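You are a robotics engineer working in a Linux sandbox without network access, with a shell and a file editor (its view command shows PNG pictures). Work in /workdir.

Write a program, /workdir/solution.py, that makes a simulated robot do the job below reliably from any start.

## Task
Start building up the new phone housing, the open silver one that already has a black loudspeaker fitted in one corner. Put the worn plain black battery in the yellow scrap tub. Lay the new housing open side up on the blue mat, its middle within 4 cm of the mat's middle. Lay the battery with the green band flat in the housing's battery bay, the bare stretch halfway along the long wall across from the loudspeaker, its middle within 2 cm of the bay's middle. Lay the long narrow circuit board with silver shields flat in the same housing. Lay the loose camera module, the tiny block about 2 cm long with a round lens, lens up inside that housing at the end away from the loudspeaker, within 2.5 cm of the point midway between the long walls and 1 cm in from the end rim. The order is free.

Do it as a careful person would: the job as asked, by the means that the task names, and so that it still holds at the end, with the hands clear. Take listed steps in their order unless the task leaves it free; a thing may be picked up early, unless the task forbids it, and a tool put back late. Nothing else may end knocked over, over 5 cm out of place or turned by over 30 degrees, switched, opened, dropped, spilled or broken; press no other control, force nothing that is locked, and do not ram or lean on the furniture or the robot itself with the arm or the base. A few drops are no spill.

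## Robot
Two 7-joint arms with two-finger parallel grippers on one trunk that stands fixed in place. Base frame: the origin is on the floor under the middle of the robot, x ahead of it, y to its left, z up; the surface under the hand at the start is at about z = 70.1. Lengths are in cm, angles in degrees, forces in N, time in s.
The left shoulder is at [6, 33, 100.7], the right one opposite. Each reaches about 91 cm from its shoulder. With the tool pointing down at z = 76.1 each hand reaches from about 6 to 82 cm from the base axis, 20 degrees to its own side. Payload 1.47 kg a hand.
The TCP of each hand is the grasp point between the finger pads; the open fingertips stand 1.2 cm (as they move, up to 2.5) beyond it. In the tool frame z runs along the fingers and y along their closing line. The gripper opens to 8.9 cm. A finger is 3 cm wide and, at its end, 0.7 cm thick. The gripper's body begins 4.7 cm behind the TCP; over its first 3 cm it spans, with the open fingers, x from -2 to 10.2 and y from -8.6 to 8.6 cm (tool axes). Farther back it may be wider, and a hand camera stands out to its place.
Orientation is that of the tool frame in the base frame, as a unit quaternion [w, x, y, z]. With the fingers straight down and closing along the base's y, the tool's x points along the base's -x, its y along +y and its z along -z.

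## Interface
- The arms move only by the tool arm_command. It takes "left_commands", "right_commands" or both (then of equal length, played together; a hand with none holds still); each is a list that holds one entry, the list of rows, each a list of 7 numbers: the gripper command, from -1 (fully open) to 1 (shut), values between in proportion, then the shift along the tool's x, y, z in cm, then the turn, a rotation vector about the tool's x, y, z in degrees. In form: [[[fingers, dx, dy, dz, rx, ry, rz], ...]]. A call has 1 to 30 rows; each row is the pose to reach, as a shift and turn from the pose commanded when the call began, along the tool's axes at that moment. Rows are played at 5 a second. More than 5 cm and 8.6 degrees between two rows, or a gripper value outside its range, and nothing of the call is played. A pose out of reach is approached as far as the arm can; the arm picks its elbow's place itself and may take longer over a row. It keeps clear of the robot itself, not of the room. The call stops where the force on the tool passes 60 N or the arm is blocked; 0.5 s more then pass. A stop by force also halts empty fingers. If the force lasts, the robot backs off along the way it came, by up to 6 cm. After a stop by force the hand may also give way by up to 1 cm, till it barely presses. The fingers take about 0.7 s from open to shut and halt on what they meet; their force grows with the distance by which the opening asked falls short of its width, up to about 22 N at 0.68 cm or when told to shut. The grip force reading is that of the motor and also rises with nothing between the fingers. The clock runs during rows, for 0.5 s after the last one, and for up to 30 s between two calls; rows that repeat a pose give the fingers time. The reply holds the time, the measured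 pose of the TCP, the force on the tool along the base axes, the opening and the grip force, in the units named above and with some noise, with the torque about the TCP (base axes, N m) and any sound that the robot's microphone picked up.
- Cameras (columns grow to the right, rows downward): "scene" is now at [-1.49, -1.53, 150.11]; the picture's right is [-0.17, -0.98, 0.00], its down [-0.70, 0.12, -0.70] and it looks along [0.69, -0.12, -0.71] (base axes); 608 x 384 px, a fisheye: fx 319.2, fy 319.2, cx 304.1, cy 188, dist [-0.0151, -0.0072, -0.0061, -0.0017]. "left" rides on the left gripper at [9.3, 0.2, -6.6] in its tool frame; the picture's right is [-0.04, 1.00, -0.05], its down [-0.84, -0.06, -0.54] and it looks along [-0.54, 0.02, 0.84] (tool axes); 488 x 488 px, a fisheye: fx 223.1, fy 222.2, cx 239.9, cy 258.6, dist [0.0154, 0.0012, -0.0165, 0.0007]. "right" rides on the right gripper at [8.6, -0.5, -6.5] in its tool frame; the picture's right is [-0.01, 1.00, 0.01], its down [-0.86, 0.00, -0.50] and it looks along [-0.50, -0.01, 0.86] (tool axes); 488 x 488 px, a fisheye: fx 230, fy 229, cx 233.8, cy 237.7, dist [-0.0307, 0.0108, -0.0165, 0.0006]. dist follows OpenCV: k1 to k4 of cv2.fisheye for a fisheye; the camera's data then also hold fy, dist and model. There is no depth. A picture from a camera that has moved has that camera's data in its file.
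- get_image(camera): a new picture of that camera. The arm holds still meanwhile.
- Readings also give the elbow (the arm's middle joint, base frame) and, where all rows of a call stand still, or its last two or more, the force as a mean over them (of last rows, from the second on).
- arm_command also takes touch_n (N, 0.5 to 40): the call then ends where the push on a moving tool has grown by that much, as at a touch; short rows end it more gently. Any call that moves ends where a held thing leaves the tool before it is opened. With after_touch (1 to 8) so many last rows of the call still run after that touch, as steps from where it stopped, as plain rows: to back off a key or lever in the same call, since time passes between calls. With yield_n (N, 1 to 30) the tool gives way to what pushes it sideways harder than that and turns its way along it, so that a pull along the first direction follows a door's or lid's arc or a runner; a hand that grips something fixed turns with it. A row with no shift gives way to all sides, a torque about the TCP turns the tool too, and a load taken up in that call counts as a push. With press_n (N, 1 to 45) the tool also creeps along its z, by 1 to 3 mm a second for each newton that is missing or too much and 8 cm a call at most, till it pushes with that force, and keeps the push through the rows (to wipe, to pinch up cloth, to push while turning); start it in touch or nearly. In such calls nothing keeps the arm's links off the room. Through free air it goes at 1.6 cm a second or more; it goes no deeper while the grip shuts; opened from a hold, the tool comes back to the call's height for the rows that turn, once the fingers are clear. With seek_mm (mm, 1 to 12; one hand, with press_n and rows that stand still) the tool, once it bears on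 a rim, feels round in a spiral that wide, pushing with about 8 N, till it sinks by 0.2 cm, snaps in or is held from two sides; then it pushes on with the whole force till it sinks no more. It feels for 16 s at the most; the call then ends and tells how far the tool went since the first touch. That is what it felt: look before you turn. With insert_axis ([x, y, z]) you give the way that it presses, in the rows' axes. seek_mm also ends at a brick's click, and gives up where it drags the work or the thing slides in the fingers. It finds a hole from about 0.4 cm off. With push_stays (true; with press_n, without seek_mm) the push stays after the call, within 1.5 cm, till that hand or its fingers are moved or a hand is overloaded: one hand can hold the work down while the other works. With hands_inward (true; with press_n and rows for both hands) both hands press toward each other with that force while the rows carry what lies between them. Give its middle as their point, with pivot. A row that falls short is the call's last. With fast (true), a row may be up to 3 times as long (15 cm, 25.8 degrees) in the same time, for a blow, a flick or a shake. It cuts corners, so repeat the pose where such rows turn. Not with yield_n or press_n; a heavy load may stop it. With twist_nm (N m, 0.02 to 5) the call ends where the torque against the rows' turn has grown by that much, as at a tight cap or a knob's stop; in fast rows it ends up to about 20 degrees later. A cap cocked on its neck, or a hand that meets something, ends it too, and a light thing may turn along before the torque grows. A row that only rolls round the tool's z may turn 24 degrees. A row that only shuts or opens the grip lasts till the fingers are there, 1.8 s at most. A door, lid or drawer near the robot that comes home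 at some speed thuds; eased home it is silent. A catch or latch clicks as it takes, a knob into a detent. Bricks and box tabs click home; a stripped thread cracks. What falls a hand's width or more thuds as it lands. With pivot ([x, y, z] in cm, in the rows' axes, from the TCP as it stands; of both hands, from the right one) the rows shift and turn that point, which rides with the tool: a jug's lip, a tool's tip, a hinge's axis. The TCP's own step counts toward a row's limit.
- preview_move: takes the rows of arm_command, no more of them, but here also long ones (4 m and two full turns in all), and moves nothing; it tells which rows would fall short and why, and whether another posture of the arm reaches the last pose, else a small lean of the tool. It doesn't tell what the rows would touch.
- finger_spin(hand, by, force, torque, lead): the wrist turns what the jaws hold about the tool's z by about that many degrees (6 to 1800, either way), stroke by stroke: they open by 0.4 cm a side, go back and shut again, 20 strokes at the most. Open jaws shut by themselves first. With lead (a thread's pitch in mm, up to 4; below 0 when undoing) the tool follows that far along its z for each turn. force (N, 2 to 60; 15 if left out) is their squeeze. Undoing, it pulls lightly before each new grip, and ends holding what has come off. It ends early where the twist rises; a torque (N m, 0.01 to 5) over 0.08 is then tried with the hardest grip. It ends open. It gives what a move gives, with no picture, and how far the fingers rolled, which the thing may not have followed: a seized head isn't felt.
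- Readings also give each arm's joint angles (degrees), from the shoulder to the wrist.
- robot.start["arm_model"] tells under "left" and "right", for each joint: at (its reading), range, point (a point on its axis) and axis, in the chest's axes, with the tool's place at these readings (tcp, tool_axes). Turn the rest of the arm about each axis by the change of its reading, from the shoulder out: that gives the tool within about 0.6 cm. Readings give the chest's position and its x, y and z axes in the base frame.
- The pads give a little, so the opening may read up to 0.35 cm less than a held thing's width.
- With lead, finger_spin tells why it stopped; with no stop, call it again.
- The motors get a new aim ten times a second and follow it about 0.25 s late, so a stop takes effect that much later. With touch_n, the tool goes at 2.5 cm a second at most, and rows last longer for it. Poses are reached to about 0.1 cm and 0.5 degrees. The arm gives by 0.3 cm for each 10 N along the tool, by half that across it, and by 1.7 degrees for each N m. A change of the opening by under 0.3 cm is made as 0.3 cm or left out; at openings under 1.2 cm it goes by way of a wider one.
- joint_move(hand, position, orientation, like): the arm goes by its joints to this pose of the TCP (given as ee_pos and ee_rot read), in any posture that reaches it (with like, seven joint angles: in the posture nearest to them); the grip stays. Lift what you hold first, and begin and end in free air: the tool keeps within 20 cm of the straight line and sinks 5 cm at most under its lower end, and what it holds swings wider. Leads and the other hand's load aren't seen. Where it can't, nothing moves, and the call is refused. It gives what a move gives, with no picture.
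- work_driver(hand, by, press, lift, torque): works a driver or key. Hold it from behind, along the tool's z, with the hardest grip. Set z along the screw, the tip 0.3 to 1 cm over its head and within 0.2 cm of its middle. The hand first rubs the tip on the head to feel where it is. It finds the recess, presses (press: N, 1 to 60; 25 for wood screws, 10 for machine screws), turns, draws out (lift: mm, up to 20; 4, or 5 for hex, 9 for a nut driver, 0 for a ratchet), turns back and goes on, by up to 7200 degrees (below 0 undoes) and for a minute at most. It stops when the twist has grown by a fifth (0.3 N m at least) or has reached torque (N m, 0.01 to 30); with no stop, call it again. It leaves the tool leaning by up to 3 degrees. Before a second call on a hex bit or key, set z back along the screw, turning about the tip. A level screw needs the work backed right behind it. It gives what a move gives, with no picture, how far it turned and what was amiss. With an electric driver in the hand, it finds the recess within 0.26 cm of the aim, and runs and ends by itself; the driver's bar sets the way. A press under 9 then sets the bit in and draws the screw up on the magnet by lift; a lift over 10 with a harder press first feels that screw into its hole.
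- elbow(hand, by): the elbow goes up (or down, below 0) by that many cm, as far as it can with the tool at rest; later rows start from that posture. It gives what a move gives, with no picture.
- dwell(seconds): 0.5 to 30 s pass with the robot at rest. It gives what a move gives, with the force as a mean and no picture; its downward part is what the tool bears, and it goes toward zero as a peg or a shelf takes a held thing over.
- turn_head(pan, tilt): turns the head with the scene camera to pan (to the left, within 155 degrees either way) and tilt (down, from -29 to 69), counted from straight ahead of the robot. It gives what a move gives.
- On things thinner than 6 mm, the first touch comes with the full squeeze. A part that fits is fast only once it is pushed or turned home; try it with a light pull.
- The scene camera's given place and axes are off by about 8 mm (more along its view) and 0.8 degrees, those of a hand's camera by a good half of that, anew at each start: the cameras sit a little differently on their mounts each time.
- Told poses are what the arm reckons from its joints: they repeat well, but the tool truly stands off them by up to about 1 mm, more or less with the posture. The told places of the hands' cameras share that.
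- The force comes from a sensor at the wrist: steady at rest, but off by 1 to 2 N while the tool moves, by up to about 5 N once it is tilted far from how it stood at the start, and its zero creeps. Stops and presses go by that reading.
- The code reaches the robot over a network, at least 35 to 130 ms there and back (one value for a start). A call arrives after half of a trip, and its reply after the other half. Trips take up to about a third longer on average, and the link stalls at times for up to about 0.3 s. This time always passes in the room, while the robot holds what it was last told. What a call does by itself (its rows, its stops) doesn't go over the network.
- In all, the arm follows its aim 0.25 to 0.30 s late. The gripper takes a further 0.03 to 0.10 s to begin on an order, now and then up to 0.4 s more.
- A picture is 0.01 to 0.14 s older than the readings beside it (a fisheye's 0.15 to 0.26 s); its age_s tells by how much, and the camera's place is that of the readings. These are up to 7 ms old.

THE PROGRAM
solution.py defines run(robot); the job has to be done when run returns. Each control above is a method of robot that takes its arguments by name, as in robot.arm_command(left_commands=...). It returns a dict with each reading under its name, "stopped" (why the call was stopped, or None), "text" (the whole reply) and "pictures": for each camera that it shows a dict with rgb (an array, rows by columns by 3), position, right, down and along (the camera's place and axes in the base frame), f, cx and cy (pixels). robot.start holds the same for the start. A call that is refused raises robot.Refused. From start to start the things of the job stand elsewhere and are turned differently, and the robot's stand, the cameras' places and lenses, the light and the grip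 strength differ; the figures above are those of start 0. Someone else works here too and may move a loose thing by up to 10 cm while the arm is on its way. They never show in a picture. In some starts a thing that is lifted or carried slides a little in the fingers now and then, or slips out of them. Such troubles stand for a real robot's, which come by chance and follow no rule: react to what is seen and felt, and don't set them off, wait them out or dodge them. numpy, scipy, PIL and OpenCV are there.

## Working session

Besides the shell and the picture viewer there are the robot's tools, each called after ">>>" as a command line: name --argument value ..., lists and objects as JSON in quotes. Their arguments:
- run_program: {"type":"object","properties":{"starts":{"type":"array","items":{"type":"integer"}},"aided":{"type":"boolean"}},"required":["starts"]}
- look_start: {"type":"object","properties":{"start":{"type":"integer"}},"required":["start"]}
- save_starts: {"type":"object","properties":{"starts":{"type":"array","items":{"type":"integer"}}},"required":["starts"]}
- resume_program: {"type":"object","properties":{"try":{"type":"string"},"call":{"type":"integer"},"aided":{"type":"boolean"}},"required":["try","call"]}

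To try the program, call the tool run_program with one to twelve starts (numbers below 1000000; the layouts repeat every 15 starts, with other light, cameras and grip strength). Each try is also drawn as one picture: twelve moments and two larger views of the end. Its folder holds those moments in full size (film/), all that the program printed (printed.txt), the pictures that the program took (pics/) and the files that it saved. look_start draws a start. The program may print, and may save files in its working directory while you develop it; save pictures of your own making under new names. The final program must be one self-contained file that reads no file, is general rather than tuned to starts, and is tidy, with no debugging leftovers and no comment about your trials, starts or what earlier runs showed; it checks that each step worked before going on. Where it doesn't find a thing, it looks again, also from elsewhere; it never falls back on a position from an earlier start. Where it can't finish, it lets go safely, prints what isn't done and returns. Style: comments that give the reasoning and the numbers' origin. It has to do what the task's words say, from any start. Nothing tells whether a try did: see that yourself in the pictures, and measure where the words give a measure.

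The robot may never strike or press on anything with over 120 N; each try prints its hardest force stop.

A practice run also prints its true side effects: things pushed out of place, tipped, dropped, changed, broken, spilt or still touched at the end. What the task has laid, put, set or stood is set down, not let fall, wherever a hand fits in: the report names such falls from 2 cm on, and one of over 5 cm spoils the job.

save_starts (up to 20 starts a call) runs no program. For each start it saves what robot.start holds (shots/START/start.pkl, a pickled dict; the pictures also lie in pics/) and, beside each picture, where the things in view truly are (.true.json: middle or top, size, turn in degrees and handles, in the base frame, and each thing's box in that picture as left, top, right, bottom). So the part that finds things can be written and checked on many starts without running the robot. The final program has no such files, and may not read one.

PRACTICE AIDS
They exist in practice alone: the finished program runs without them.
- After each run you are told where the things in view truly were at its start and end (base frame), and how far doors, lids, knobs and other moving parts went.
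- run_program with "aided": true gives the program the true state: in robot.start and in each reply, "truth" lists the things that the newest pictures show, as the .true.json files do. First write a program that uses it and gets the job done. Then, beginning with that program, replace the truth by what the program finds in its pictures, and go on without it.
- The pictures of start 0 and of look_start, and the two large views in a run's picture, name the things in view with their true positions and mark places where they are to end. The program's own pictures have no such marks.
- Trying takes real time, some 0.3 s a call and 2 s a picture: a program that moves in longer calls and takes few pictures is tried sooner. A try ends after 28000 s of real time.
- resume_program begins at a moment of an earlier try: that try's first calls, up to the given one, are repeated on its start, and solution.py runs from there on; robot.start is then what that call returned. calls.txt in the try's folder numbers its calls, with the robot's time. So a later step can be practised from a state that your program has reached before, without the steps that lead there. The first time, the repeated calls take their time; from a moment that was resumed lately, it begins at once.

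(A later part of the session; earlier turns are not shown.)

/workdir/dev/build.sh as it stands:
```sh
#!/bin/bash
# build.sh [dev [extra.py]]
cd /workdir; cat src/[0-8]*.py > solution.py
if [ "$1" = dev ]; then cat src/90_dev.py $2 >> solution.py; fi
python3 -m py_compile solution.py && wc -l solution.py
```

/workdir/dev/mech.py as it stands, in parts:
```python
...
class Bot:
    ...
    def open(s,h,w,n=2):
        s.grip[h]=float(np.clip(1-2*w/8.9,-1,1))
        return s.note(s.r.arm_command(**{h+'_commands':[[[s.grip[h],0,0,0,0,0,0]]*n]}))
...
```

```bash
cd /workdir && awk '$1>=146 && $1<=168' runs/035_start255/log.txt | grep -v " fit " | cut -c1-130 | head -50
```

```text
147 233.9       . arm_c l [69.95 14.5  78.84] o 8.89 F [ 0.   0.2 -0.1] M [-0.04  0.02  0.  ] el [ 27.  22. 118.] J [ 30  44 -16  
150 236.8       . arm_c l [67.66 22.01 78.82] o 8.89 F [ 0.2  0.  -0.3] M [-0.01  0.02  0.  ] el [ 26.  25. 121.] J [ 26  37 -17 1
152 237.8 = locate  circuit board -> <79.45 20.02 70.07 y-145.2 t0.0> (8.7s) ERR [-0.05  0.02  0.02] yaw -0.2 truetilt 0
152 237.8 = lies_right circuit board False local <2.59 26.51 -0.22 y-72.9 t0.0> true <2.80 26.43 -0.30 y-73.0 t0.0> 0
152 237.8 > pick  circuit board <79.45 20.02 70.07 y-145.2 t0.0> left G(0.3,-0.87,0,1.8,l0) <-0.14 -0.87 2.74 y180.0 t10.0> <52.74
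152 237.8 = carrying_height  circuit board <79.45 20.02 70.07 y-145.2 t0.0> <52.74 11.86 70.39 y-72.3 t0.0> -> 72.08 (0.9s) 
153 241.7       . arm_c l [79.05 20.83 79.44] o 2.60 F [ 0.4 -0.3 -0.9] M [0.05 0.04 0.02] el [ 34.  24. 107.] J [ 23  68 -28  45 
154 245.4       . arm_c l [79.13 20.77 74.89] o 2.60 F [ 0.1 -0.2 -0.3] M [0.02 0.01 0.02] el [ 34.  24. 105.] J [ 22  72 -26  45 
154 245.4 = feel left <79.07 20.81 74.80 y34.8 t10.0> -> 0.09 (0.0s) 
157 249.6       . arm_c l [79.14 20.76 73.04] o 2.60 F [0.2 0.2 0.5] M [-0.04  0.08  0.02] el [ 34.  24. 104.] J [ 22  75 -26  43 
158 251.2       . arm_c l [79.1  20.8  73.02] o 2.60 F [0.  0.3 1.5] M [-0.01  0.03  0.  ] el [ 34.  24. 104.] J [ 22  74 -26  44 
158 251.2 = feel left <79.07 20.81 72.80 y34.8 t10.0> -> 0.22 (0.0s) 
159 252.8       . arm_c l [79.07 20.91 73.05] o 2.60 F [ 0.2 -0.2  1.3] M [0.01 0.04 0.01] el [ 34.  24. 104.] J [ 22  74 -26  46 
160 253.9       . arm_c l [79.07 20.92 73.04] o 2.20 F [0.2 0.4 2.3] M [0.   0.04 0.  ] el [ 34.  24. 104.] J [ 22  74 -26  46  21
161 255.5       . arm_c l [79.02 20.86 73.03] o 2.20 F [0.2 0.2 2. ] M [0.02 0.07 0.01] el [ 34.  24. 104.] J [ 22  74 -26  45  21
161 255.5 = feel left <79.07 20.81 72.21 y34.8 t10.0> -> 0.82 (0.0s) 
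162 256.2       . arm_c l [79.04 20.86 72.98] o 2.20 F [0.  0.5 3.8] M [-0.01  0.12  0.  ] el [ 34.  24. 104.] J [ 22  74 -26  45 
163 257.0       . arm_c l [79.05 20.85 72.99] o 2.20 F [0.1 0.5 3. ] M [-0.01  0.13  0.01] el [ 34.  24. 104.] J [ 22  74 -26  45 
164 258.2       . arm_c l [79.07 20.92 73.  ] o 1.80 F [0.2 0.3 3.1] M [0.   0.14 0.01] el [ 34.  24. 104.] J [ 22  74 -26  45  21
165 259.9       . arm_c l [79.05 20.84 73.02] o 1.36 F [0.3 0.  3.4] M [-0.04  0.08  0.01] el [ 34.  24. 104.] J [ 22  74 -26  45 
166 261.1       . arm_c l [79.06 20.86 73.  ] o 2.55 F [ 0.2 -0.4  3. ] M [-0.01  0.09  0.01] el [ 34.  24. 104.] J [ 22  74 -26  
166 261.1 PRINT Trying again: the fingers didn't close on the circuit board alone
167 262.8       . arm_c l [79.07 20.9  79.3 ] o 2.55 F [ 0.1  0.3 -0.2] M [-0.05  0.02  0.  ] el [ 34.  24. 108.] J [ 22  68 -26  
168 265.3       . arm_c l [48.72 16.15 78.93] o 8.89 F [ 0.1  0.2 -0.4] M [-0.03  0.01 -0.01] el [ 15.  27. 128.] J [ 39  12 -16 1
```

```bash
cd /workdir && dev/build.sh && (python3 -m pyflakes solution.py 2>&1 | head); python3 - <<'EOF'
import ast,re
s=open('/workdir/solution.py').read()
t=ast.parse(s)
names=set()
for n in ast.walk(t):
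    if isinstance(n,(ast.FunctionDef,ast.ClassDef)): names.add(n.name)
for n in t.body:
    if isinstance(n,ast.Assign):
        for x in ast.walk(n.targets[0]):
            if isinstance(x,ast.Name): names.add(x.id)
    if isinstance(n,(ast.Import,ast.ImportFrom)):
        for a in n.names: names.add(a.asname or a.name)
print('unused:',[n for n in names if len(re.findall(r'\b'+n+r'\b',s))<2])
print('long',[i for i,l in enumerate(s.split('\n')) if len(l)>120])
EOF
grep -n "#" solution.py | grep -v "^[0-9]*: *# *[-.]\{5\}" | sed 's/^\([0-9]*\):.*# /\1 /' | cut -c1-130 | sed -n 1,140p
```

```text
1681 solution.py
python3.13: No module named pyflakes
unused: ['run']
long []
113 of its corners
133 grid step for searching: about half the finest detail that tells it apart
137 whether the drawing shows how blue things are, not how bright
138 (view, pose) of an earlier picture that stands in for the drawing
146 All sizes below are measured on rectified close-ups of the parts.
150 rim; the walls mirror what is round them
152 camera seat
153 its ring
154 charging board
157 loudspeaker
161 dark lining of the walls
171 long strip
172 head, which makes it an L
174 gold connectors
177 shields
183 flat cable
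184 block
186 lens
213 rad; the distortion polynomial isn't to be trusted beyond the picture's edge
219 glare stays white
220 In the brightest channel the blue mat is as light as the white bench.
222 about 100 on the mat, 0 on greys
244 pad, or its links
314 only what is on the part itself: the background will be another
335 slanted views smear what has height
345 Steps of yaw that leave the part's ends at most one and a half cells off.
363 The ways in which a fit may move a part: rows of shift and turn along its u, v and up axes.
381 Motion of each point for each freedom, then as it shows on the sheet.
399 real edges are softer than drawn
461 a black loudspeaker round a grey cover: the old housing has none
467 gold connectors beside colourless shields; glare can bleach one or the other
471 A battery is black (grey levels of 45 to 85); the worn one has no green, even just beyond its ends.
515 about half of the mat's 45 x 30 cm
520 give or take 0.3
528 printed suns and brass tools are thinner
535 compared at half height: its rim
553 as if one more view showed nothing: a few agree by chance
579 a mere line, or a repeating pattern
588 cells: spots of 2.3 cm, sought up to 2 cm off
621 of a ray's miss, and of where the arm truly stood for a view
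645 false matches lose their weight step by step
663 thickness at the tip
665 roughly, in the tool frame; only for choosing viewpoints
696 Out of the other arm's way and of the head camera's view of the bench.
698 the opening asked for, and the load's width
699 of its camera
763 Fingers that come off the ground can be taken for a lost load; the opening tells.
778 3 N is little over the sensor's noise: a true touch repeats
814 any wider, a neighbour is pinched with it
869 pictures are up to 0.26 s old
871 kept from the first picture: close-ups show too little of the bench
879 top of the housing's floor (felt)
880 top of its walls (felt)
881 the height at which a part clears the walls even if it droops by 6 degrees
882 middle of the bare stretch across from the loudspeaker
883 midway between the long walls, 1 cm in from the end rim
885 Where the parts go (u, v, yaws), sharing out the play evenly. The board's strip runs from the
886 loudspeaker along that wall and its head across the end. The module lies crosswise between
887 that head and the battery, 1.9 cm from its spot: nearer to it, screw bosses would tilt it.
889 they end up 3 to 5 mm from a long wall
891 What neither a part nor a finger may rest on (u0, u1, v0, v1).
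893 charging board and loudspeaker
930 for each part; one is the rule, and a fall in an awkward place may take ten
932 as told, give or take about 1 cm; only to begin looking and feeling
933 felt
934 depth of the compartments along the mat's far edge; their ridges are 1.7 mm high
937 a fallen part may lean on something
939 Survey views for the left hand, mirrored for the right: the camera's place from the mat's
940 middle, heading and lean. They cover the bench, and their widely differing headings and leans
941 are what shows up a camera's mounting error.
955 the tool's pose in the part's frame
956 where the part was taken
957 at which its underside is carried
958 (view, pose) of it as the fingers closed
971 from what kept a finger up
974 its two ends look the same
987 the survey's views
988 (place, views) of the last close look, till something is touched
989 part: where it was last seen or let go
1073 a picture from nearby serves as well
1128 once filled, it is known by its outline and its loudspeaker alone
1150 from close by, patch by patch
1156 Among close neighbours a free height lets each view settle on another's edge.
1162 less is lost in the noise
1166 A part that has fallen across the housing hides some of its rim, or its loudspeaker.
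1181 from aside the glare is another
1209 else look again: from aside it seems too wide
1221 4 cm are allowed; 1 cm is kept for the error of the mat's middle
1224 Whether a part lies flat is told best by where it lies. The battery's roll is seen to 9 degrees
1225 only; the board's is seen better, and is 5 degrees as its head rests on a screw boss.
1229 2.5 cm and 2 cm are allowed, less a margin for measuring
1267 in the tub, or on its rim
1298 over the part's underside; the tips come forward as they close
1313 takes a finger off a neighbour or a ridge that it has landed on
1315 only the fingers' corners bear, and those fit in between the mat's ridges
1320 nothing to bear on: the part lies across an edge
1322 the arm gives: about 6 N, whose moment tells which finger bears
1327 Bearing any harder, a closing finger drags the hand off the middle and climbs the part's edge.
1348 of an end 5 cm out, and of a finger 3 cm out
1351 a longer fall would jolt what lies in the housing
1378 A dark part's edges hardly show over the housing, but its print and its chips do.
1382 more is a false match
1389 glare can bleach it
1398 one slanted view tells no finer
1415 opened, the knuckles may wedge and lift the tub
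1437 it leaves the tool case end first: wherever it may fall, its sides stay free
1453 The knuckles, 4 cm up the fingers, would jam in the rim if they went to the floor.
1456 Beside a wall there is no room for a finger; going lower it would wedge the wall aside.
1487 pushing harder would drag the mat along
1533 a far tub that stands crosswise is only reached with the hand rolled
1537 Along the mat, both hands reach it whichever way a part points. Its bay faces the
1538 parts beyond the mat, so the battery needn't pass over the board.
1570 it was laid with 1.6 cm to spare
1573 A seen tilt may be 4 degrees off: a small one is ignored, and for a large one
1574 each new grip slants the hand differently.
1581 the flat finger squares it with its slot
1583 Pushed far across the housing, the board would sweep the module along.
1610 it stays aside till the part beside it is in
1651 it can't go back either: set it down where it is
1660 A step can disturb an earlier one, so all are gone through till none needs a move.
```

>>> run_program --starts '[300,301,302,303,304,305,306,307,308,309]'

```text
start 300: the program ran to its end; ended at 790 s after 539 calls; force stops 0; side effects: none; picture: runs/036_start300/film.png
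truly, at the start (base frame, cm): worn phone battery middle [57.0, 2.6, 70.5], turned 107.0 degrees; scrap tub top [87.9, -29.3, 70.5], turned -76.0 degrees; new phone housing middle [46.5, 32.6, 73.5], turned -80.0 degrees; blue silicone mat middle [53.7, 14.6, 70.3], turned -87.0 degrees; new phone battery middle [83.0, -17.5, 70.2], turned -79.0 degrees; new housing battery bay top [45.6, 33.7, 73.3], turned -80.0 degrees; logic board middle [79.4, 20.0, 70.2], turned 125.0 degrees; camera module middle [65.5, 23.1, 70.6], turned 130.0 degrees; new housing bracket seat top [53.1, 34.2, 73.3], turned -80.0 degrees; tool case lid middle [47.7, 32.0, 73.0], turned to -0.0 degrees (shut 0.0, open 178.0); bamboo probe stick middle [51.5, 29.5, 70.8], turned 101.0 degrees; faceted silver screwdriver middle [48.7, 31.0, 71.1], turned -75.0 degrees; clear tool case middle [47.7, 32.1, 71.4], turned -81.0 degrees; small red and white brush middle [51.7, 28.8, 70.9], turned 99.0 degrees; cracked loudspeaker middle [41.7, 29.3, 73.4], turned -80.0 degrees; new charging board middle [39.4, 32.3, 73.5], turned -80.0 degrees
truly, at the end (base frame, cm): worn phone battery middle [88.0, -29.4, 70.7], turned 104.0 degrees; scrap tub top [87.9, -29.3, 70.5], turned -76.0 degrees; new phone housing middle [53.4, 14.6, 70.7], turned -163.0 degrees; blue silicone mat middle [53.7, 14.6, 70.3], turned -87.0 degrees; new phone battery middle [54.5, 15.8, 70.6], turned 17.0 degrees; new housing battery bay top [54.5, 15.5, 70.4], turned -163.0 degrees; logic board middle [52.6, 11.9, 70.7], turned -163.0 degrees; camera module middle [54.9, 9.6, 70.7], turned 108.0 degrees; new housing bracket seat top [55.8, 8.2, 70.4], turned -163.0 degrees; tool case lid middle [47.8, 31.9, 73.0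], turned to -0.0 degrees (shut 0.0, open 178.0); ribbed driver swivel cap middle [44.1, 32.1, 71.2], turned to 0.0 degrees (shut 0.0, open 360.0); teal driver swivel cap middle [43.8, 30.7, 71.1], turned to -0.0 degrees (shut 0.0, open 360.0); faceted driver swivel cap middle [42.7, 29.2, 71.1], turned to 0.0 degrees (shut 0.0, open 360.0); clear tool case middle [47.8, 32.0, 71.4], turned -81.0 degrees; ribbed silver screwdriver middle [49.9, 34.2, 71.2], turned -70.0 degrees; faceted silver screwdriver middle [48.8, 30.8, 71.1], turned -75.0 degrees
truly, parts that move: tool case lid turns from 0 (shut) to 178 (open) degrees: -0 at the start, -0 to -0 on the way, -0 at the end; tweezer leg turns from 0 (shut) to 3 (open) degrees: -0 at the start, -0 to -0 on the way, -0 at the end; blue ringed driver swivel cap turns from 0 (shut) to 360 (open) degrees: 0 at the start, 0 to 0 on the way, 0 at the end; faceted driver swivel cap turns from 0 (shut) to 360 (open) degrees: 0 at the start, 0 to 0 on the way, 0 at the end; black ringed driver swivel cap turns from 0 (shut) to 360 (open) degrees: -0 at the start, -0 to -0 on the way, -0 at the end; clear drawer slides from -42 (shut) to 130 (open) mm: 0 at the start, 0 to 0 on the way, 0 at the end; extractor rotor turns from 0 (shut) to 360 (open) degrees: -0 at the start, -0 to -0 on the way, -0 at the end; teal driver swivel cap turns from 0 (shut) to 360 (open) degrees: -0 at the start, -0 to -0 on the way, -0 at the end
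Trying again: the worn battery slipped out of the fingers
Trying again: the camera module slipped out of the fingers
Trying again: the fingers didn't close on the circuit board alone
Trying again: the circuit board slipped out of the fingers
Done: all five parts were seen in their places.

start 301: the program ran to its end; ended at 493 s after 320 calls; force stops 0; side effects: none; picture: runs/036_start301/film.png
truly, at the start (base frame, cm): worn phone battery middle [49.4, 0.2, 70.3], turned 81.0 degrees; scrap tub top [68.3, -29.3, 70.2], turned -40.0 degrees; new phone housing middle [39.5, 28.5, 73.3], turned -78.0 degrees; blue silicone mat middle [46.5, 12.0, 70.1], turned -91.0 degrees; new phone battery middle [70.4, -15.8, 70.0], turned -96.0 degrees; new housing battery bay top [38.6, 29.6, 73.0], turned -78.0 degrees; logic board middle [72.3, 8.5, 70.0], turned -174.0 degrees; camera module middle [58.8, 20.1, 70.4], turned -85.0 degrees; new housing bracket seat top [46.0, 30.3, 73.1], turned -78.0 degrees; brass screwdriver with a blue ring middle [44.3, -6.4, 70.8], turned -77.0 degrees; blue ringed driver swivel cap middle [38.3, -7.7, 70.8], turned to 0.0 degrees (shut 0.0, open 360.0); tweezer leg middle [36.5, -9.3, 70.7], turned to -0.0 degrees (shut 0.0, open 3.0); curved tweezers middle [37.4, -9.3, 70.3], turned -24.0 degrees; cable bracket middle [58.1, -1.1, 70.2], turned -78.0 degrees; tool case lid middle [40.7, 28.0, 72.8], turned to -0.0 degrees (shut 0.0, open 178.0); teal screwdriver middle [42.6, 29.0, 70.9], turned -69.0 degrees
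truly, at the end (base frame, cm): worn phone battery middle [68.3, -29.2, 70.4], turned 141.0 degrees; scrap tub top [68.2, -29.3, 70.2], turned -40.0 degrees; new phone housing middle [46.4, 11.4, 70.4], turned -166.0 degrees; blue silicone mat middle [46.5, 12.0, 70.1], turned -91.0 degrees; new phone battery middle [47.3, 12.9, 70.4], turned 14.0 degrees; new housing battery bay top [47.5, 12.3, 70.2], turned -166.0 degrees; logic board middle [45.5, 8.9, 70.5], turned -167.0 degrees; camera module middle [47.4, 6.6, 70.5], turned -76.0 degrees; new housing bracket seat top [48.4, 4.9, 70.2], turned -166.0 degrees; tool case lid middle [40.8, 27.9, 72.8], turned to -0.0 degrees (shut 0.0, open 178.0); ribbed silver screwdriver middle [42.9, 30.3, 71.0], turned -68.0 degrees; faceted driver swivel cap middle [35.8, 25.0, 70.9], turned to -0.0 degrees (shut 0.0, open 360.0); teal screwdriver middle [42.6, 28.9, 70.9], turned -69.0 degrees; clear tool case middle [40.8, 28.0, 71.2], turned -79.0 degrees; faceted silver screwdriver middle [41.8, 26.9, 70.9], turned -73.0 degrees; pale green cable tie middle [40.4, 39.0, 67.1], turned 137.0 degrees
truly, parts that move: blue ringed driver swivel cap turns from 0 (shut) to 360 (open) degrees: 0 at the start, 0 to 0 on the way, 0 at the end; tweezer leg turns from 0 (shut) to 3 (open) degrees: -0 at the start, -0 to -0 on the way, -0 at the end; tool case lid turns from 0 (shut) to 178 (open) degrees: -0 at the start, -0 to -0 on the way, -0 at the end; teal driver swivel cap turns from 0 (shut) to 360 (open) degrees: -0 at the start, -0 to -0 on the way, -0 at the end; faceted driver swivel cap turns from 0 (shut) to 360 (open) degrees: 0 at the start, 0 to 0 on the way, -0 at the end; black ringed driver swivel cap turns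 from 0 (shut) to 360 (open) degrees: -0 at the start, -0 to -0 on the way, -0 at the end; clear drawer slides from -42 (shut) to 130 (open) mm: 0 at the start, 0 to 0 on the way, 0 at the end; extractor rotor turns from 0 (shut) to 360 (open) degrees: -0 at the start, -0 to -0 on the way, -0 at the end
Done: all five parts were seen in their places.

start 302: the program ran to its end; ended at 516 s after 342 calls; force stops 0; side effects: none; picture: runs/036_start302/film.png
truly, at the start (base frame, cm): worn phone battery middle [50.1, -0.8, 71.0], turned -90.0 degrees; scrap tub top [65.7, -21.5, 71.0], turned 113.0 degrees; new phone housing middle [43.1, 28.5, 74.1], turned -77.0 degrees; blue silicone mat middle [47.6, 11.3, 70.9], turned -94.0 degrees; new phone battery middle [72.3, 5.2, 70.8], turned -99.0 degrees; new housing battery bay top [42.2, 29.6, 73.8], turned -77.0 degrees; logic board middle [70.8, 13.0, 70.7], turned -113.0 degrees; camera module middle [60.1, 18.9, 71.1], turned -75.0 degrees; new housing bracket seat top [49.6, 30.4, 73.9], turned -77.0 degrees; cable bracket middle [58.5, -2.3, 71.0], turned -81.0 degrees; brass screwdriver with a blue ring middle [44.5, -6.9, 71.6], turned -80.0 degrees; vibration motor middle [59.5, 6.8, 71.0], turned -83.0 degrees; blue ringed driver swivel cap middle [38.4, -8.0, 71.6], turned to 0.0 degrees (shut 0.0, open 360.0); tweezer leg middle [36.6, -9.4, 71.4], turned to -0.0 degrees (shut 0.0, open 3.0); tool case lid middle [44.4, 28.0, 73.5], turned to -0.0 degrees (shut 0.0, open 178.0); curved tweezers middle [37.5, -9.5, 71.1], turned -27.0 degrees
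truly, at the end (base frame, cm): worn phone battery middle [65.7, -21.5, 71.2], turned -67.0 degrees; scrap tub top [65.7, -21.5, 71.0], turned 113.0 degrees; new phone housing middle [47.4, 11.4, 71.2], turned -168.0 degrees; blue silicone mat middle [47.6, 11.3, 70.9], turned -94.0 degrees; new phone battery middle [48.5, 12.4, 71.1], turned -168.0 degrees; new housing battery bay top [48.6, 12.2, 71.0], turned -168.0 degrees; logic board middle [46.4, 8.8, 71.2], turned -169.0 degrees; camera module middle [48.5, 6.5, 71.2], turned -78.0 degrees; new housing bracket seat top [49.2, 4.8, 71.0], turned -168.0 degrees; tool case lid middle [44.4, 27.9, 73.5], turned to -0.0 degrees (shut 0.0, open 178.0); ribbed driver swivel cap middle [40.7, 28.0, 71.7], turned to -0.0 degrees (shut 0.0, open 360.0); teal driver swivel cap middle [40.5, 26.7, 71.7], turned to -0.0 degrees (shut 0.0, open 360.0); faceted driver swivel cap middle [39.5, 25.0, 71.6], turned to -0.0 degrees (shut 0.0, open 360.0); ribbed silver screwdriver middle [46.5, 30.4, 71.8], turned -68.0 degrees; clear tool case middle [44.4, 28.0, 72.0], turned -78.0 degrees; teal screwdriver middle [46.3, 29.0, 71.7], turned -68.0 degrees
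truly, parts that move: blue ringed driver swivel cap turns from 0 (shut) to 360 (open) degrees: 0 at the start, 0 to 0 on the way, 0 at the end; tweezer leg turns from 0 (shut) to 3 (open) degrees: -0 at the start, -0 to -0 on the way, -0 at the end; tool case lid turns from 0 (shut) to 178 (open) degrees: -0 at the start, -0 to -0 on the way, -0 at the end; faceted driver swivel cap turns from 0 (shut) to 360 (open) degrees: 0 at the start, 0 to 0 on the way, -0 at the end; black ringed driver swivel cap turns from 0 (shut) to 360 (open) degrees: -0 at the start, -0 to -0 on the way, -0 at the end; clear drawer slides from -42 (shut) to 130 (open) mm: 0 at the start, 0 to 0 on the way, 0 at the end; teal driver swivel cap turns from 0 (shut) to 360 (open) degrees: -0 at the start, -0 to -0 on the way, -0 at the end; ribbed driver swivel cap turns from 0 (shut) to 360 (open) degrees: -0 at the start, -0 to -0 on the way, -0 at the end
Trying again: the camera module is no longer where it was seen
Done: all five parts were seen in their places.

start 303: the program ran to its end; ended at 531 s after 337 calls; force stops 0; side effects: none; picture: runs/036_start303/film.png
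truly, at the start (base frame, cm): worn phone battery middle [57.0, 1.7, 70.6], turned 88.0 degrees; scrap tub top [74.7, -20.2, 70.6], turned 23.0 degrees; new phone housing middle [49.2, 30.8, 73.6], turned -86.0 degrees; blue silicone mat middle [54.3, 13.9, 70.4], turned -92.0 degrees; new phone battery middle [78.1, 1.4, 70.4], turned -68.0 degrees; new housing battery bay top [48.5, 32.0, 73.4], turned -86.0 degrees; logic board middle [76.4, 8.6, 70.3], turned 122.0 degrees; new housing bracket seat top [55.9, 31.7, 73.4], turned -86.0 degrees; tool case lid middle [50.3, 30.1, 73.1], turned to -0.0 degrees (shut 0.0, open 178.0); clear tool case middle [50.3, 30.2, 71.5], turned -87.0 degrees; faceted silver screwdriver middle [51.2, 29.0, 71.3], turned -81.0 degrees; new charging board middle [42.1, 31.3, 73.6], turned -86.0 degrees; cracked loudspeaker middle [44.0, 28.1, 73.5], turned -86.0 degrees; bamboo probe stick middle [53.8, 27.2, 70.9], turned 95.0 degrees; small red and white brush middle [54.0, 26.5, 71.0], turned 93.0 degrees; faceted driver swivel cap middle [45.0, 28.0, 71.2], turned to 0.0 degrees (shut 0.0, open 360.0)
truly, at the end (base frame, cm): worn phone battery middle [74.6, -20.2, 70.8], turned 23.0 degrees; scrap tub top [74.6, -20.2, 70.6], turned 23.0 degrees; new phone housing middle [54.0, 14.0, 70.8], turned -168.0 degrees; blue silicone mat middle [54.3, 13.9, 70.4], turned -92.0 degrees; new phone battery middle [55.0, 15.3, 70.7], turned 12.0 degrees; new housing battery bay top [55.2, 14.8, 70.6], turned -168.0 degrees; logic board middle [52.9, 11.5, 70.8], turned -167.0 degrees; camera module middle [55.1, 9.2, 70.8], turned -77.0 degrees; new housing bracket seat top [55.9, 7.4, 70.6], turned -168.0 degrees; ribbed driver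 swivel cap middle [46.7, 30.7, 71.3], turned to -0.0 degrees (shut 0.0, open 360.0); faceted driver swivel cap middle [45.1, 27.9, 71.2], turned to 0.0 degrees (shut 0.0, open 360.0); teal driver swivel cap middle [46.3, 29.4, 71.3], turned to -0.0 degrees (shut 0.0, open 360.0); tool case lid middle [50.4, 30.0, 73.1], turned to -0.0 degrees (shut 0.0, open 178.0); clear tool case middle [50.4, 30.1, 71.5], turned -87.0 degrees; faceted silver screwdriver middle [51.2, 28.9, 71.3], turned -81.0 degrees; ribbed silver screwdriver middle [52.8, 32.2, 71.3], turned -77.0 degrees
truly, parts that move: tool case lid turns from 0 (shut) to 178 (open) degrees: -0 at the start, -0 to -0 on the way, -0 at the end; faceted driver swivel cap turns from 0 (shut) to 360 (open) degrees: 0 at the start, 0 to 0 on the way, 0 at the end; tweezer leg turns from 0 (shut) to 3 (open) degrees: -0 at the start, -0 to -0 on the way, -0 at the end; blue ringed driver swivel cap turns from 0 (shut) to 360 (open) degrees: 0 at the start, 0 to 0 on the way, 0 at the end; black ringed driver swivel cap turns from 0 (shut) to 360 (open) degrees: -0 at the start, -0 to -0 on the way, -0 at the end; clear drawer slides from -42 (shut) to 130 (open) mm: 0 at the start, 0 to 0 on the way, 0 at the end; teal driver swivel cap turns from 0 (shut) to 360 (open) degrees: -0 at the start, -0 to -0 on the way, -0 at the end; ribbed driver swivel cap turns from 0 (shut) to 360 (open) degrees: -0 at the start, -0 to -0 on the way, -0 at the end
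Trying again: the camera module is no longer where it was seen
Done: all five parts were seen in their places.

start 304: the program ran to its end; ended at 479 s after 322 calls; force stops 0; side effects: none; picture: runs/036_start304/film.png
truly, at the start (base frame, cm): worn phone battery middle [50.9, -8.4, 71.2], turned 65.0 degrees; scrap tub top [68.8, -34.9, 71.1], turned 79.0 degrees; new phone housing middle [45.9, 21.5, 74.2], turned -87.0 degrees; blue silicone mat middle [49.6, 4.0, 71.0], turned -98.0 degrees; new phone battery middle [73.9, -11.7, 70.9], turned -103.0 degrees; new housing battery bay top [45.2, 22.7, 74.0], turned -87.0 degrees; logic board middle [72.1, 0.3, 70.9], turned -138.0 degrees; new housing bracket seat top [52.6, 22.2, 74.0], turned -87.0 degrees; new charging board middle [38.8, 22.1, 74.1], turned -87.0 degrees; cracked loudspeaker middle [40.7, 18.9, 74.1], turned -87.0 degrees; tool case lid middle [47.0, 20.8, 73.7], turned to -0.0 degrees (shut 0.0, open 178.0); brass screwdriver with a blue ring middle [45.3, -14.0, 71.7], turned -84.0 degrees; faceted silver screwdriver middle [47.8, 19.6, 71.8], turned -82.0 degrees; tweezer leg middle [37.2, -16.0, 71.6], turned to -0.0 degrees (shut 0.0, open 3.0); clear tool case middle [47.0, 20.9, 72.1], turned -88.0 degrees; curved tweezers middle [38.1, -16.1, 71.3], turned -31.0 degrees
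truly, at the end (base frame, cm): worn phone battery middle [68.7, -35.1, 71.3], turned 79.0 degrees; scrap tub top [68.8, -35.0, 71.1], turned 79.0 degrees; new phone housing middle [49.3, 3.7, 71.4], turned -173.0 degrees; blue silicone mat middle [49.6, 4.0, 71.0], turned -98.0 degrees; new phone battery middle [50.5, 4.8, 71.3], turned 7.0 degrees; new housing battery bay top [50.5, 4.4, 71.1], turned -173.0 degrees; logic board middle [48.1, 1.3, 71.4], turned -173.0 degrees; camera module middle [49.9, -1.2, 71.4], turned -83.0 degrees; new housing bracket seat top [50.6, -3.0, 71.1], turned -173.0 degrees; ribbed driver swivel cap middle [43.4, 21.4, 71.9], turned to 0.0 degrees (shut 0.0, open 360.0); tool case lid middle [47.0, 20.7, 73.7], turned to -0.0 degrees (shut 0.0, open 178.0); teal driver swivel cap middle [42.9, 20.1, 71.8], turned to -0.0 degrees (shut 0.0, open 360.0); faceted driver swivel cap middle [41.7, 18.7, 71.8], turned to 0.0 degrees (shut 0.0, open 360.0); pale green cable tie middle [46.6, 31.6, 68.0], turned 131.0 degrees; ribbed silver screwdriver middle [49.5, 22.8, 71.9], turned -77.0 degrees; tweezer leg middle [37.2, -16.0, 71.6], turned to -0.0 degrees (shut 0.0, open 3.0)
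truly, parts that move: tool case lid turns from 0 (shut) to 178 (open) degrees: -0 at the start, -0 to -0 on the way, -0 at the end; tweezer leg turns from 0 (shut) to 3 (open) degrees: -0 at the start, -0 to -0 on the way, -0 at the end; black ringed driver swivel cap turns from 0 (shut) to 360 (open) degrees: -0 at the start, -0 to -0 on the way, -0 at the end; clear drawer slides from -42 (shut) to 130 (open) mm: 0 at the start, 0 to 0 on the way, 0 at the end; blue ringed driver swivel cap turns from 0 (shut) to 360 (open) degrees: 0 at the start, 0 to 0 on the way, 0 at the end; extractor rotor turns from 0 (shut) to 360 (open) degrees: -0 at the start, -0 to -0 on the way, -0 at the end; faceted driver swivel cap turns from 0 (shut) to 360 (open) degrees: 0 at the start, 0 to 0 on the way, 0 at the end; teal driver swivel cap turns from 0 (shut) to 360 (open) degrees: -0 at the start, -0 to -0 on the way, -0 at the end
Done: all five parts were seen in their places.

start 305: the program ran to its end; ended at 520 s after 323 calls; force stops 0; side effects: none; picture: runs/036_start305/film.png
truly, at the start (base frame, cm): worn phone battery middle [54.0, -6.8, 71.7], turned -91.0 degrees; scrap tub top [65.2, -37.7, 71.7], turned -100.0 degrees; new phone housing middle [45.5, 22.1, 74.7], turned -83.0 degrees; blue silicone mat middle [51.4, 5.5, 71.5], turned -95.0 degrees; new phone battery middle [76.8, -0.7, 71.4], turned -78.0 degrees; new housing battery bay top [44.7, 23.3, 74.5], turned -83.0 degrees; logic board middle [80.6, 5.0, 71.4], turned 74.0 degrees; camera module middle [64.3, 13.3, 71.8], turned 77.0 degrees; new housing bracket seat top [52.2, 23.4, 74.5], turned -83.0 degrees; brass screwdriver with a blue ring middle [48.1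, -12.7, 72.2], turned -81.0 degrees; yellow scrap tub middle [65.2, -37.7, 73.4], turned -100.0 degrees; cracked loudspeaker middle [40.5, 19.1, 74.6], turned -83.0 degrees; blue ringed driver swivel cap middle [42.0, -13.7, 72.2], turned to 0.0 degrees (shut 0.0, open 360.0); new charging board middle [38.4, 22.2, 74.6], turned -83.0 degrees; cable bracket middle [62.1, -8.2, 71.7], turned -82.0 degrees; tweezer leg middle [40.1, -15.1, 72.1], turned to -0.0 degrees (shut 0.0, open 3.0)
truly, at the end (base frame, cm): worn phone battery middle [65.2, -37.8, 71.8], turned -101.0 degrees; scrap tub top [65.2, -37.7, 71.7], turned -100.0 degrees; new phone housing middle [51.4, 5.2, 71.9], turned -170.0 degrees; blue silicone mat middle [51.4, 5.5, 71.5], turned -95.0 degrees; new phone battery middle [52.6, 6.5, 71.8], turned 11.0 degrees; new housing battery bay top [52.5, 6.1, 71.6], turned -170.0 degrees; logic board middle [50.2, 2.9, 71.9], turned -169.0 degrees; camera module middle [52.0, 0.4, 71.9], turned 101.0 degrees; new housing bracket seat top [53.0, -1.4, 71.6], turned -170.0 degrees; ribbed driver swivel cap middle [43.1, 21.9, 72.4], turned to 0.0 degrees (shut 0.0, open 360.0); tool case lid middle [46.8, 21.4, 74.2], turned to -0.0 degrees (shut 0.0, open 178.0); teal driver swivel cap middle [42.7, 20.5, 72.3], turned to -0.0 degrees (shut 0.0, open 360.0); faceted driver swivel cap middle [41.5, 19.0, 72.3], turned to 0.0 degrees (shut 0.0, open 360.0); ribbed silver screwdriver middle [49.0, 23.7, 72.4], turned -73.0 degrees; pale green cable tie middle [47.0, 32.9, 68.5], turned 134.0 degrees; clear tool case middle [46.7, 21.5, 72.6], turned -84.0 degrees
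truly, parts that move: blue ringed driver swivel cap turns from 0 (shut) to 360 (open) degrees: 0 at the start, 0 to 0 on the way, 0 at the end; tweezer leg turns from 0 (shut) to 3 (open) degrees: -0 at the start, -0 to -0 on the way, -0 at the end; tool case lid turns from 0 (shut) to 178 (open) degrees: -0 at the start, -0 to -0 on the way, -0 at the end; clear drawer slides from -42 (shut) to 130 (open) mm: 0 at the start, 0 to 0 on the way, 0 at the end; black ringed driver swivel cap turns from 0 (shut) to 360 (open) degrees: -0 at the start, -0 to -0 on the way, -0 at the end; faceted driver swivel cap turns from 0 (shut) to 360 (open) degrees: 0 at the start, 0 to 0 on the way, 0 at the end; teal driver swivel cap turns from 0 (shut) to 360 (open) degrees: -0 at the start, -0 to -0 on the way, -0 at the end; ribbed driver swivel cap turns from 0 (shut) to 360 (open) degrees: 0 at the start, 0 to 0 on the way, 0 at the end
Done: all five parts were seen in their places.

start 306: the program ran to its end; ended at 511 s after 318 calls; force stops 0; side effects: none; picture: runs/036_start306/film.png
truly, at the start (base frame, cm): worn phone battery middle [47.2, -12.7, 70.2], turned 91.0 degrees; scrap tub top [56.2, -38.3, 70.2], turned 60.0 degrees; new phone housing middle [42.2, 17.6, 73.2], turned -87.0 degrees; blue silicone mat middle [46.0, 0.0, 70.0], turned -99.0 degrees; new phone battery middle [68.3, -13.9, 69.9], turned -110.0 degrees; new housing battery bay top [41.6, 18.9, 73.0], turned -87.0 degrees; logic board middle [70.4, -3.2, 69.9], turned -119.0 degrees; camera module middle [59.4, 5.7, 70.3], turned -81.0 degrees; new housing bracket seat top [49.0, 18.4, 73.0], turned -87.0 degrees; tool case lid middle [43.4, 16.9, 72.7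], turned to -0.0 degrees (shut 0.0, open 178.0); clear tool case middle [43.4, 17.0, 71.1], turned -88.0 degrees; faceted silver screwdriver middle [44.2, 15.7, 70.8], turned -82.0 degrees; new charging board middle [35.2, 18.3, 73.1], turned -87.0 degrees; cracked loudspeaker middle [37.1, 15.0, 73.1], turned -87.0 degrees; bamboo probe stick middle [46.8, 13.9, 70.5], turned 94.0 degrees; small red and white brush middle [47.0, 13.2, 70.6], turned 92.0 degrees
truly, at the end (base frame, cm): worn phone battery middle [56.1, -38.4, 70.4], turned 60.0 degrees; scrap tub top [56.2, -38.3, 70.2], turned 60.0 degrees; new phone housing middle [45.7, 0.0, 70.4], turned -175.0 degrees; blue silicone mat middle [46.0, 0.0, 70.0], turned -99.0 degrees; new phone battery middle [46.8, 1.1, 70.3], turned 5.0 degrees; new housing battery bay top [46.9, 0.7, 70.1], turned -175.0 degrees; logic board middle [44.5, -2.5, 70.4], turned -175.0 degrees; camera module middle [46.1, -5.0, 70.4], turned -85.0 degrees; new housing bracket seat top [46.7, -6.8, 70.1], turned -175.0 degrees; tweezer leg middle [33.0, -19.6, 70.6], turned to -0.0 degrees (shut 0.0, open 3.0); curved tweezers middle [33.9, -19.8, 70.3], turned -33.0 degrees; blue ringed driver swivel cap middle [35.0, -18.4, 70.7], turned to 0.0 degrees (shut 0.0, open 360.0); tool case lid middle [43.4, 16.8, 72.7], turned to -0.0 degrees (shut 0.0, open 178.0); brass screwdriver with a blue ring middle [41.2, -17.9, 70.7], turned -85.0 degrees; ribbed driver swivel cap middle [39.7, 17.5, 70.9], turned to 0.0 degrees (shut 0.0, open 360.0); pale green cable tie middle [44.0, 27.6, 67.0], turned 129.0 degrees
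truly, parts that move: tool case lid turns from 0 (shut) to 178 (open) degrees: -0 at the start, -0 to -0 on the way, -0 at the end; faceted driver swivel cap turns from 0 (shut) to 360 (open) degrees: 0 at the start, 0 to 0 on the way, 0 at the end; blue ringed driver swivel cap turns from 0 (shut) to 360 (open) degrees: 0 at the start, 0 to 0 on the way, 0 at the end; tweezer leg turns from 0 (shut) to 3 (open) degrees: -0 at the start, -0 to -0 on the way, -0 at the end; black ringed driver swivel cap turns from 0 (shut) to 360 (open) degrees: -0 at the start, -0 to -0 on the way, -0 at the end; clear drawer slides from -42 (shut) to 130 (open) mm: 0 at the start, 0 to 0 on the way, 0 at the end; teal driver swivel cap turns from 0 (shut) to 360 (open) degrees: -0 at the start, -0 to -0 on the way, -0 at the end; ribbed driver swivel cap turns from 0 (shut) to 360 (open) degrees: 0 at the start, 0 to 0 on the way, 0 at the end
Done: all five parts were seen in their places.

start 307: the program ran to its end; ended at 636 s after 386 calls; force stops 0; side effects: none; picture: runs/036_start307/film.png
truly, at the start (base frame, cm): worn phone battery middle [55.0, 0.7, 70.8], turned 83.0 degrees; new phone housing middle [46.3, 28.8, 73.8], turned -77.0 degrees; blue silicone mat middle [52.2, 12.8, 70.6], turned -89.0 degrees; new phone battery middle [78.9, 4.2, 70.5], turned -93.0 degrees; new housing battery bay top [45.4, 29.9, 73.5], turned -77.0 degrees; logic board middle [77.9, 15.3, 70.5], turned 128.0 degrees; new housing bracket seat top [52.8, 30.6, 73.6], turned -77.0 degrees; blue ringed driver swivel cap middle [44.6, -7.2, 71.3], turned to 0.0 degrees (shut 0.0, open 360.0); brass screwdriver with a blue ring middle [50.6, -5.6, 71.3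], turned -75.0 degrees; tweezer leg middle [42.8, -8.7, 71.2], turned to -0.0 degrees (shut 0.0, open 3.0); curved tweezers middle [43.7, -8.8, 70.8], turned -23.0 degrees; black ringed driver swivel cap middle [39.2, 10.3, 71.3], turned to -0.0 degrees (shut 0.0, open 360.0); new charging board middle [39.2, 28.2, 73.7], turned -77.0 degrees; cracked loudspeaker middle [41.6, 25.3, 73.7], turned -77.0 degrees; tool case lid middle [47.5, 28.3, 73.2], turned to -0.0 degrees (shut 0.0, open 178.0); cable bracket middle [64.1, 0.1, 70.7], turned -77.0 degrees
truly, at the end (base frame, cm): worn phone battery middle [78.3, -28.6, 70.9], turned 9.0 degrees; new phone housing middle [51.6, 12.4, 70.9], turned -167.0 degrees; blue silicone mat middle [52.2, 12.8, 70.6], turned -89.0 degrees; new phone battery middle [52.5, 13.6, 70.9], turned -167.0 degrees; new housing battery bay top [52.7, 13.3, 70.7], turned -167.0 degrees; logic board middle [50.5, 9.8, 71.0], turned -166.0 degrees; camera module middle [52.8, 7.5, 71.0], turned -77.0 degrees; new housing bracket seat top [53.5, 5.8, 70.7], turned -167.0 degrees; tool case lid middle [47.8, 27.9, 73.2], turned to -0.0 degrees (shut 0.0, open 178.0); ribbed driver swivel cap middle [44.1, 27.9, 71.4], turned to -1.8 degrees (shut 0.0, open 360.0); teal driver swivel cap middle [43.8, 26.6, 71.4], turned to -1.5 degrees (shut 0.0, open 360.0); faceted driver swivel cap middle [42.8, 24.9, 71.4], turned to -2.3 degrees (shut 0.0, open 360.0); ribbed silver screwdriver middle [49.8, 30.3, 71.5], turned -67.0 degrees; clear tool case middle [47.8, 28.0, 71.7], turned -78.0 degrees; teal screwdriver middle [49.6, 28.9, 71.4], turned -68.0 degrees; faceted silver screwdriver middle [48.8, 26.8, 71.4], turned -72.0 degrees
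truly, parts that move: blue ringed driver swivel cap turns from 0 (shut) to 360 (open) degrees: 0 at the start, 0 to 0 on the way, 0 at the end; tweezer leg turns from 0 (shut) to 3 (open) degrees: -0 at the start, -0 to -0 on the way, -0 at the end; black ringed driver swivel cap turns from 0 (shut) to 360 (open) degrees: -0 at the start, -0 to -0 on the way, -0 at the end; tool case lid turns from 0 (shut) to 178 (open) degrees: -0 at the start, -0 to -0 on the way, -0 at the end; faceted driver swivel cap turns from 0 (shut) to 360 (open) degrees: 0 at the start, -2.3 to 0 on the way, -2.3 at the end; clear drawer slides from -42 (shut) to 130 (open) mm: 0 at the start, 0 to 0 on the way, 0 at the end; extractor rotor turns from 0 (shut) to 360 (open) degrees: -0 at the start, -0 to -0 on the way, -0 at the end; teal driver swivel cap turns from 0 (shut) to 360 (open) degrees: -0 at the start, -1.5 to -0 on the way, -1.5 at the end
Trying again: the new housing slipped out of the fingers
Done: all five parts were seen in their places.

start 308: the program ran to its end; ended at 594 s after 380 calls; force stops 0; side effects: none; picture: runs/036_start308/film.png
truly, at the start (base frame, cm): worn phone battery middle [44.2, 1.9, 71.4], turned 91.0 degrees; scrap tub top [63.8, -28.8, 71.4], turned -44.0 degrees; new phone housing middle [36.8, 30.1, 74.3], turned -84.0 degrees; blue silicone mat middle [41.4, 14.4, 71.2], turned -90.0 degrees; new phone battery middle [85.7, -7.3, 71.1], turned -63.0 degrees; new housing battery bay top [36.1, 31.3, 74.0], turned -84.0 degrees; logic board middle [64.1, -1.9, 71.1], turned 54.0 degrees; camera module middle [53.4, 22.7, 71.5], turned 114.0 degrees; new housing bracket seat top [43.5, 31.2, 74.0],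 turned -84.0 degrees; cable bracket middle [53.3, 1.6, 71.3], turned -77.0 degrees; brass screwdriver with a blue ring middle [39.7, -4.0, 71.9], turned -76.0 degrees; alcohol damper pot middle [72.9, -4.4, 72.5], turned -125.0 degrees; tool case lid middle [38.0, 29.5, 73.8], turned to -0.0 degrees (shut 0.0, open 178.0); cracked loudspeaker middle [31.7, 27.2, 74.2], turned -84.0 degrees; yellow scrap tub middle [63.8, -28.8, 73.3], turned -44.0 degrees; new charging board middle [29.7, 30.4, 74.2], turned -84.0 degrees
truly, at the end (base frame, cm): worn phone battery middle [63.8, -28.8, 71.5], turned 137.0 degrees; scrap tub top [63.8, -28.8, 71.4], turned -44.0 degrees; new phone housing middle [41.6, 14.0, 71.6], turned -165.0 degrees; blue silicone mat middle [41.4, 14.4, 71.2], turned -90.0 degrees; new phone battery middle [42.6, 15.4, 71.5], turned 15.0 degrees; new housing battery bay top [42.7, 14.9, 71.3], turned -165.0 degrees; logic board middle [40.7, 11.4, 71.6], turned -165.0 degrees; camera module middle [42.7, 9.4, 71.6], turned 106.0 degrees; new housing bracket seat top [43.7, 7.5, 71.3], turned -165.0 degrees; tool case lid middle [38.0, 29.5, 73.8], turned to -0.0 degrees (shut 0.0, open 178.0); ribbed driver swivel cap middle [34.3, 30.0, 71.9], turned to -0.1 degrees (shut 0.0, open 360.0); teal driver swivel cap middle [33.9, 28.7, 71.9], turned to -0.1 degrees (shut 0.0, open 360.0); ribbed silver screwdriver middle [40.4, 31.6, 71.9], turned -75.0 degrees; faceted driver swivel cap middle [32.7, 27.2, 71.9], turned to 0.0 degrees (shut 0.0, open 360.0); teal screwdriver middle [40.0, 30.2, 71.9], turned -75.0 degrees; clear tool case middle [38.0, 29.5, 72.2], turned -86.0 degrees
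truly, parts that move: tool case lid turns from 0 (shut) to 178 (open) degrees: -0 at the start, -0 to -0 on the way, -0 at the end; teal driver swivel cap turns from 0 (shut) to 360 (open) degrees: -0.1 at the start, -0.1 to -0.1 on the way, -0.1 at the end; faceted driver swivel cap turns from 0 (shut) to 360 (open) degrees: -0 at the start, -0 to -0 on the way, 0 at the end; black ringed driver swivel cap turns from 0 (shut) to 360 (open) degrees: -0 at the start, -0 to -0 on the way, -0 at the end; blue ringed driver swivel cap turns from 0 (shut) to 360 (open) degrees: 0 at the start, 0 to 0 on the way, 0 at the end; tweezer leg turns from 0 (shut) to 3 (open) degrees: -0 at the start, -0 to -0 on the way, -0 at the end; extractor rotor turns from 0 (shut) to 360 (open) degrees: -0 at the start, -0 to -0 on the way, -0 at the end; clear drawer slides from -42 (shut) to 130 (open) mm: 0 at the start, 0 to 0 on the way, 0 at the end
Trying again: the new battery is no longer where it was seen
Done: all five parts were seen in their places.

start 309: the program ran to its end; ended at 555 s after 367 calls; force stops 0; side effects: none; picture: runs/036_start309/film.png
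truly, at the start (base frame, cm): worn phone battery middle [49.9, 6.8, 71.4], turned -116.0 degrees; scrap tub top [66.3, -18.0, 71.4], turned 158.0 degrees; new phone housing middle [40.1, 34.8, 74.4], turned -77.0 degrees; blue silicone mat middle [46.5, 18.9, 71.2], turned -87.0 degrees; new phone battery middle [69.9, 2.7, 71.2], turned -87.0 degrees; new housing battery bay top [39.3, 36.0, 74.2], turned -77.0 degrees; logic board middle [71.6, 9.4, 71.1], turned 103.0 degrees; new housing bracket seat top [46.7, 36.8, 74.2], turned -77.0 degrees; tool case lid middle [41.4, 34.4, 73.9], turned to -0.0 degrees (shut 0.0, open 178.0); brass screwdriver with a blue ring middle [45.7, 0.4, 72.0], turned -73.0 degrees; blue ringed driver swivel cap middle [39.7, -1.4, 72.0], turned to 0.0 degrees (shut 0.0, open 360.0); tweezer leg middle [38.1, -3.0, 71.8], turned to -0.0 degrees (shut 0.0, open 3.0); curved tweezers middle [39.0, -3.0, 71.5], turned -20.0 degrees; bamboo probe stick middle [45.3, 32.0, 71.7], turned 103.0 degrees; faceted silver screwdriver middle [42.4, 33.3, 72.1], turned -73.0 degrees; cracked loudspeaker middle [35.5, 31.4, 74.3], turned -77.0 degrees
truly, at the end (base frame, cm): worn phone battery middle [66.3, -18.0, 71.6], turned -21.0 degrees; scrap tub top [66.3, -18.0, 71.4], turned 158.0 degrees; new phone housing middle [46.3, 18.8, 71.6], turned -162.0 degrees; blue silicone mat middle [46.5, 18.9, 71.2], turned -87.0 degrees; new phone battery middle [47.3, 20.0, 71.5], turned -162.0 degrees; new housing battery bay top [47.4, 19.8, 71.4], turned -162.0 degrees; logic board middle [45.6, 16.2, 71.6], turned -161.0 degrees; camera module middle [47.8, 14.0, 71.6], turned -72.0 degrees; new housing bracket seat top [48.8, 12.5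, 71.4], turned -162.0 degrees; tool case lid middle [41.5, 34.2, 73.9], turned to -0.0 degrees (shut 0.0, open 178.0); ribbed driver swivel cap middle [37.8, 34.3, 72.1], turned to -0.0 degrees (shut 0.0, open 360.0); teal driver swivel cap middle [37.6, 32.9, 72.1], turned to -0.0 degrees (shut 0.0, open 360.0); faceted driver swivel cap middle [36.6, 31.3, 72.0], turned to 0.0 degrees (shut 0.0, open 360.0); clear tool case middle [41.5, 34.3, 72.3], turned -79.0 degrees; ribbed silver screwdriver middle [43.6, 36.6, 72.1], turned -68.0 degrees; teal screwdriver middle [43.4, 35.2, 72.1], turned -68.0 degrees
truly, parts that move: tool case lid turns from 0 (shut) to 178 (open) degrees: -0 at the start, -0 to -0 on the way, -0 at the end; blue ringed driver swivel cap turns from 0 (shut) to 360 (open) degrees: 0 at the start, 0 to 0 on the way, 0 at the end; tweezer leg turns from 0 (shut) to 3 (open) degrees: -0 at the start, -0 to -0 on the way, -0 at the end; faceted driver swivel cap turns from 0 (shut) to 360 (open) degrees: 0 at the start, 0 to 0 on the way, 0 at the end; black ringed driver swivel cap turns from 0 (shut) to 360 (open) degrees: -0 at the start, -0 to -0 on the way, -0 at the end; clear drawer slides from -42 (shut) to 130 (open) mm: 0 at the start, 0 to 0 on the way, 0 at the end; teal driver swivel cap turns from 0 (shut) to 360 (open) degrees: -0 at the start, -0 to -0 on the way, -0 at the end; ribbed driver swivel cap turns from 0 (shut) to 360 (open) degrees: -0 at the start, -0 to -0 on the way, -0 at the end
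Trying again: the new battery slipped out of the fingers
Done: all five parts were seen in their places.
```

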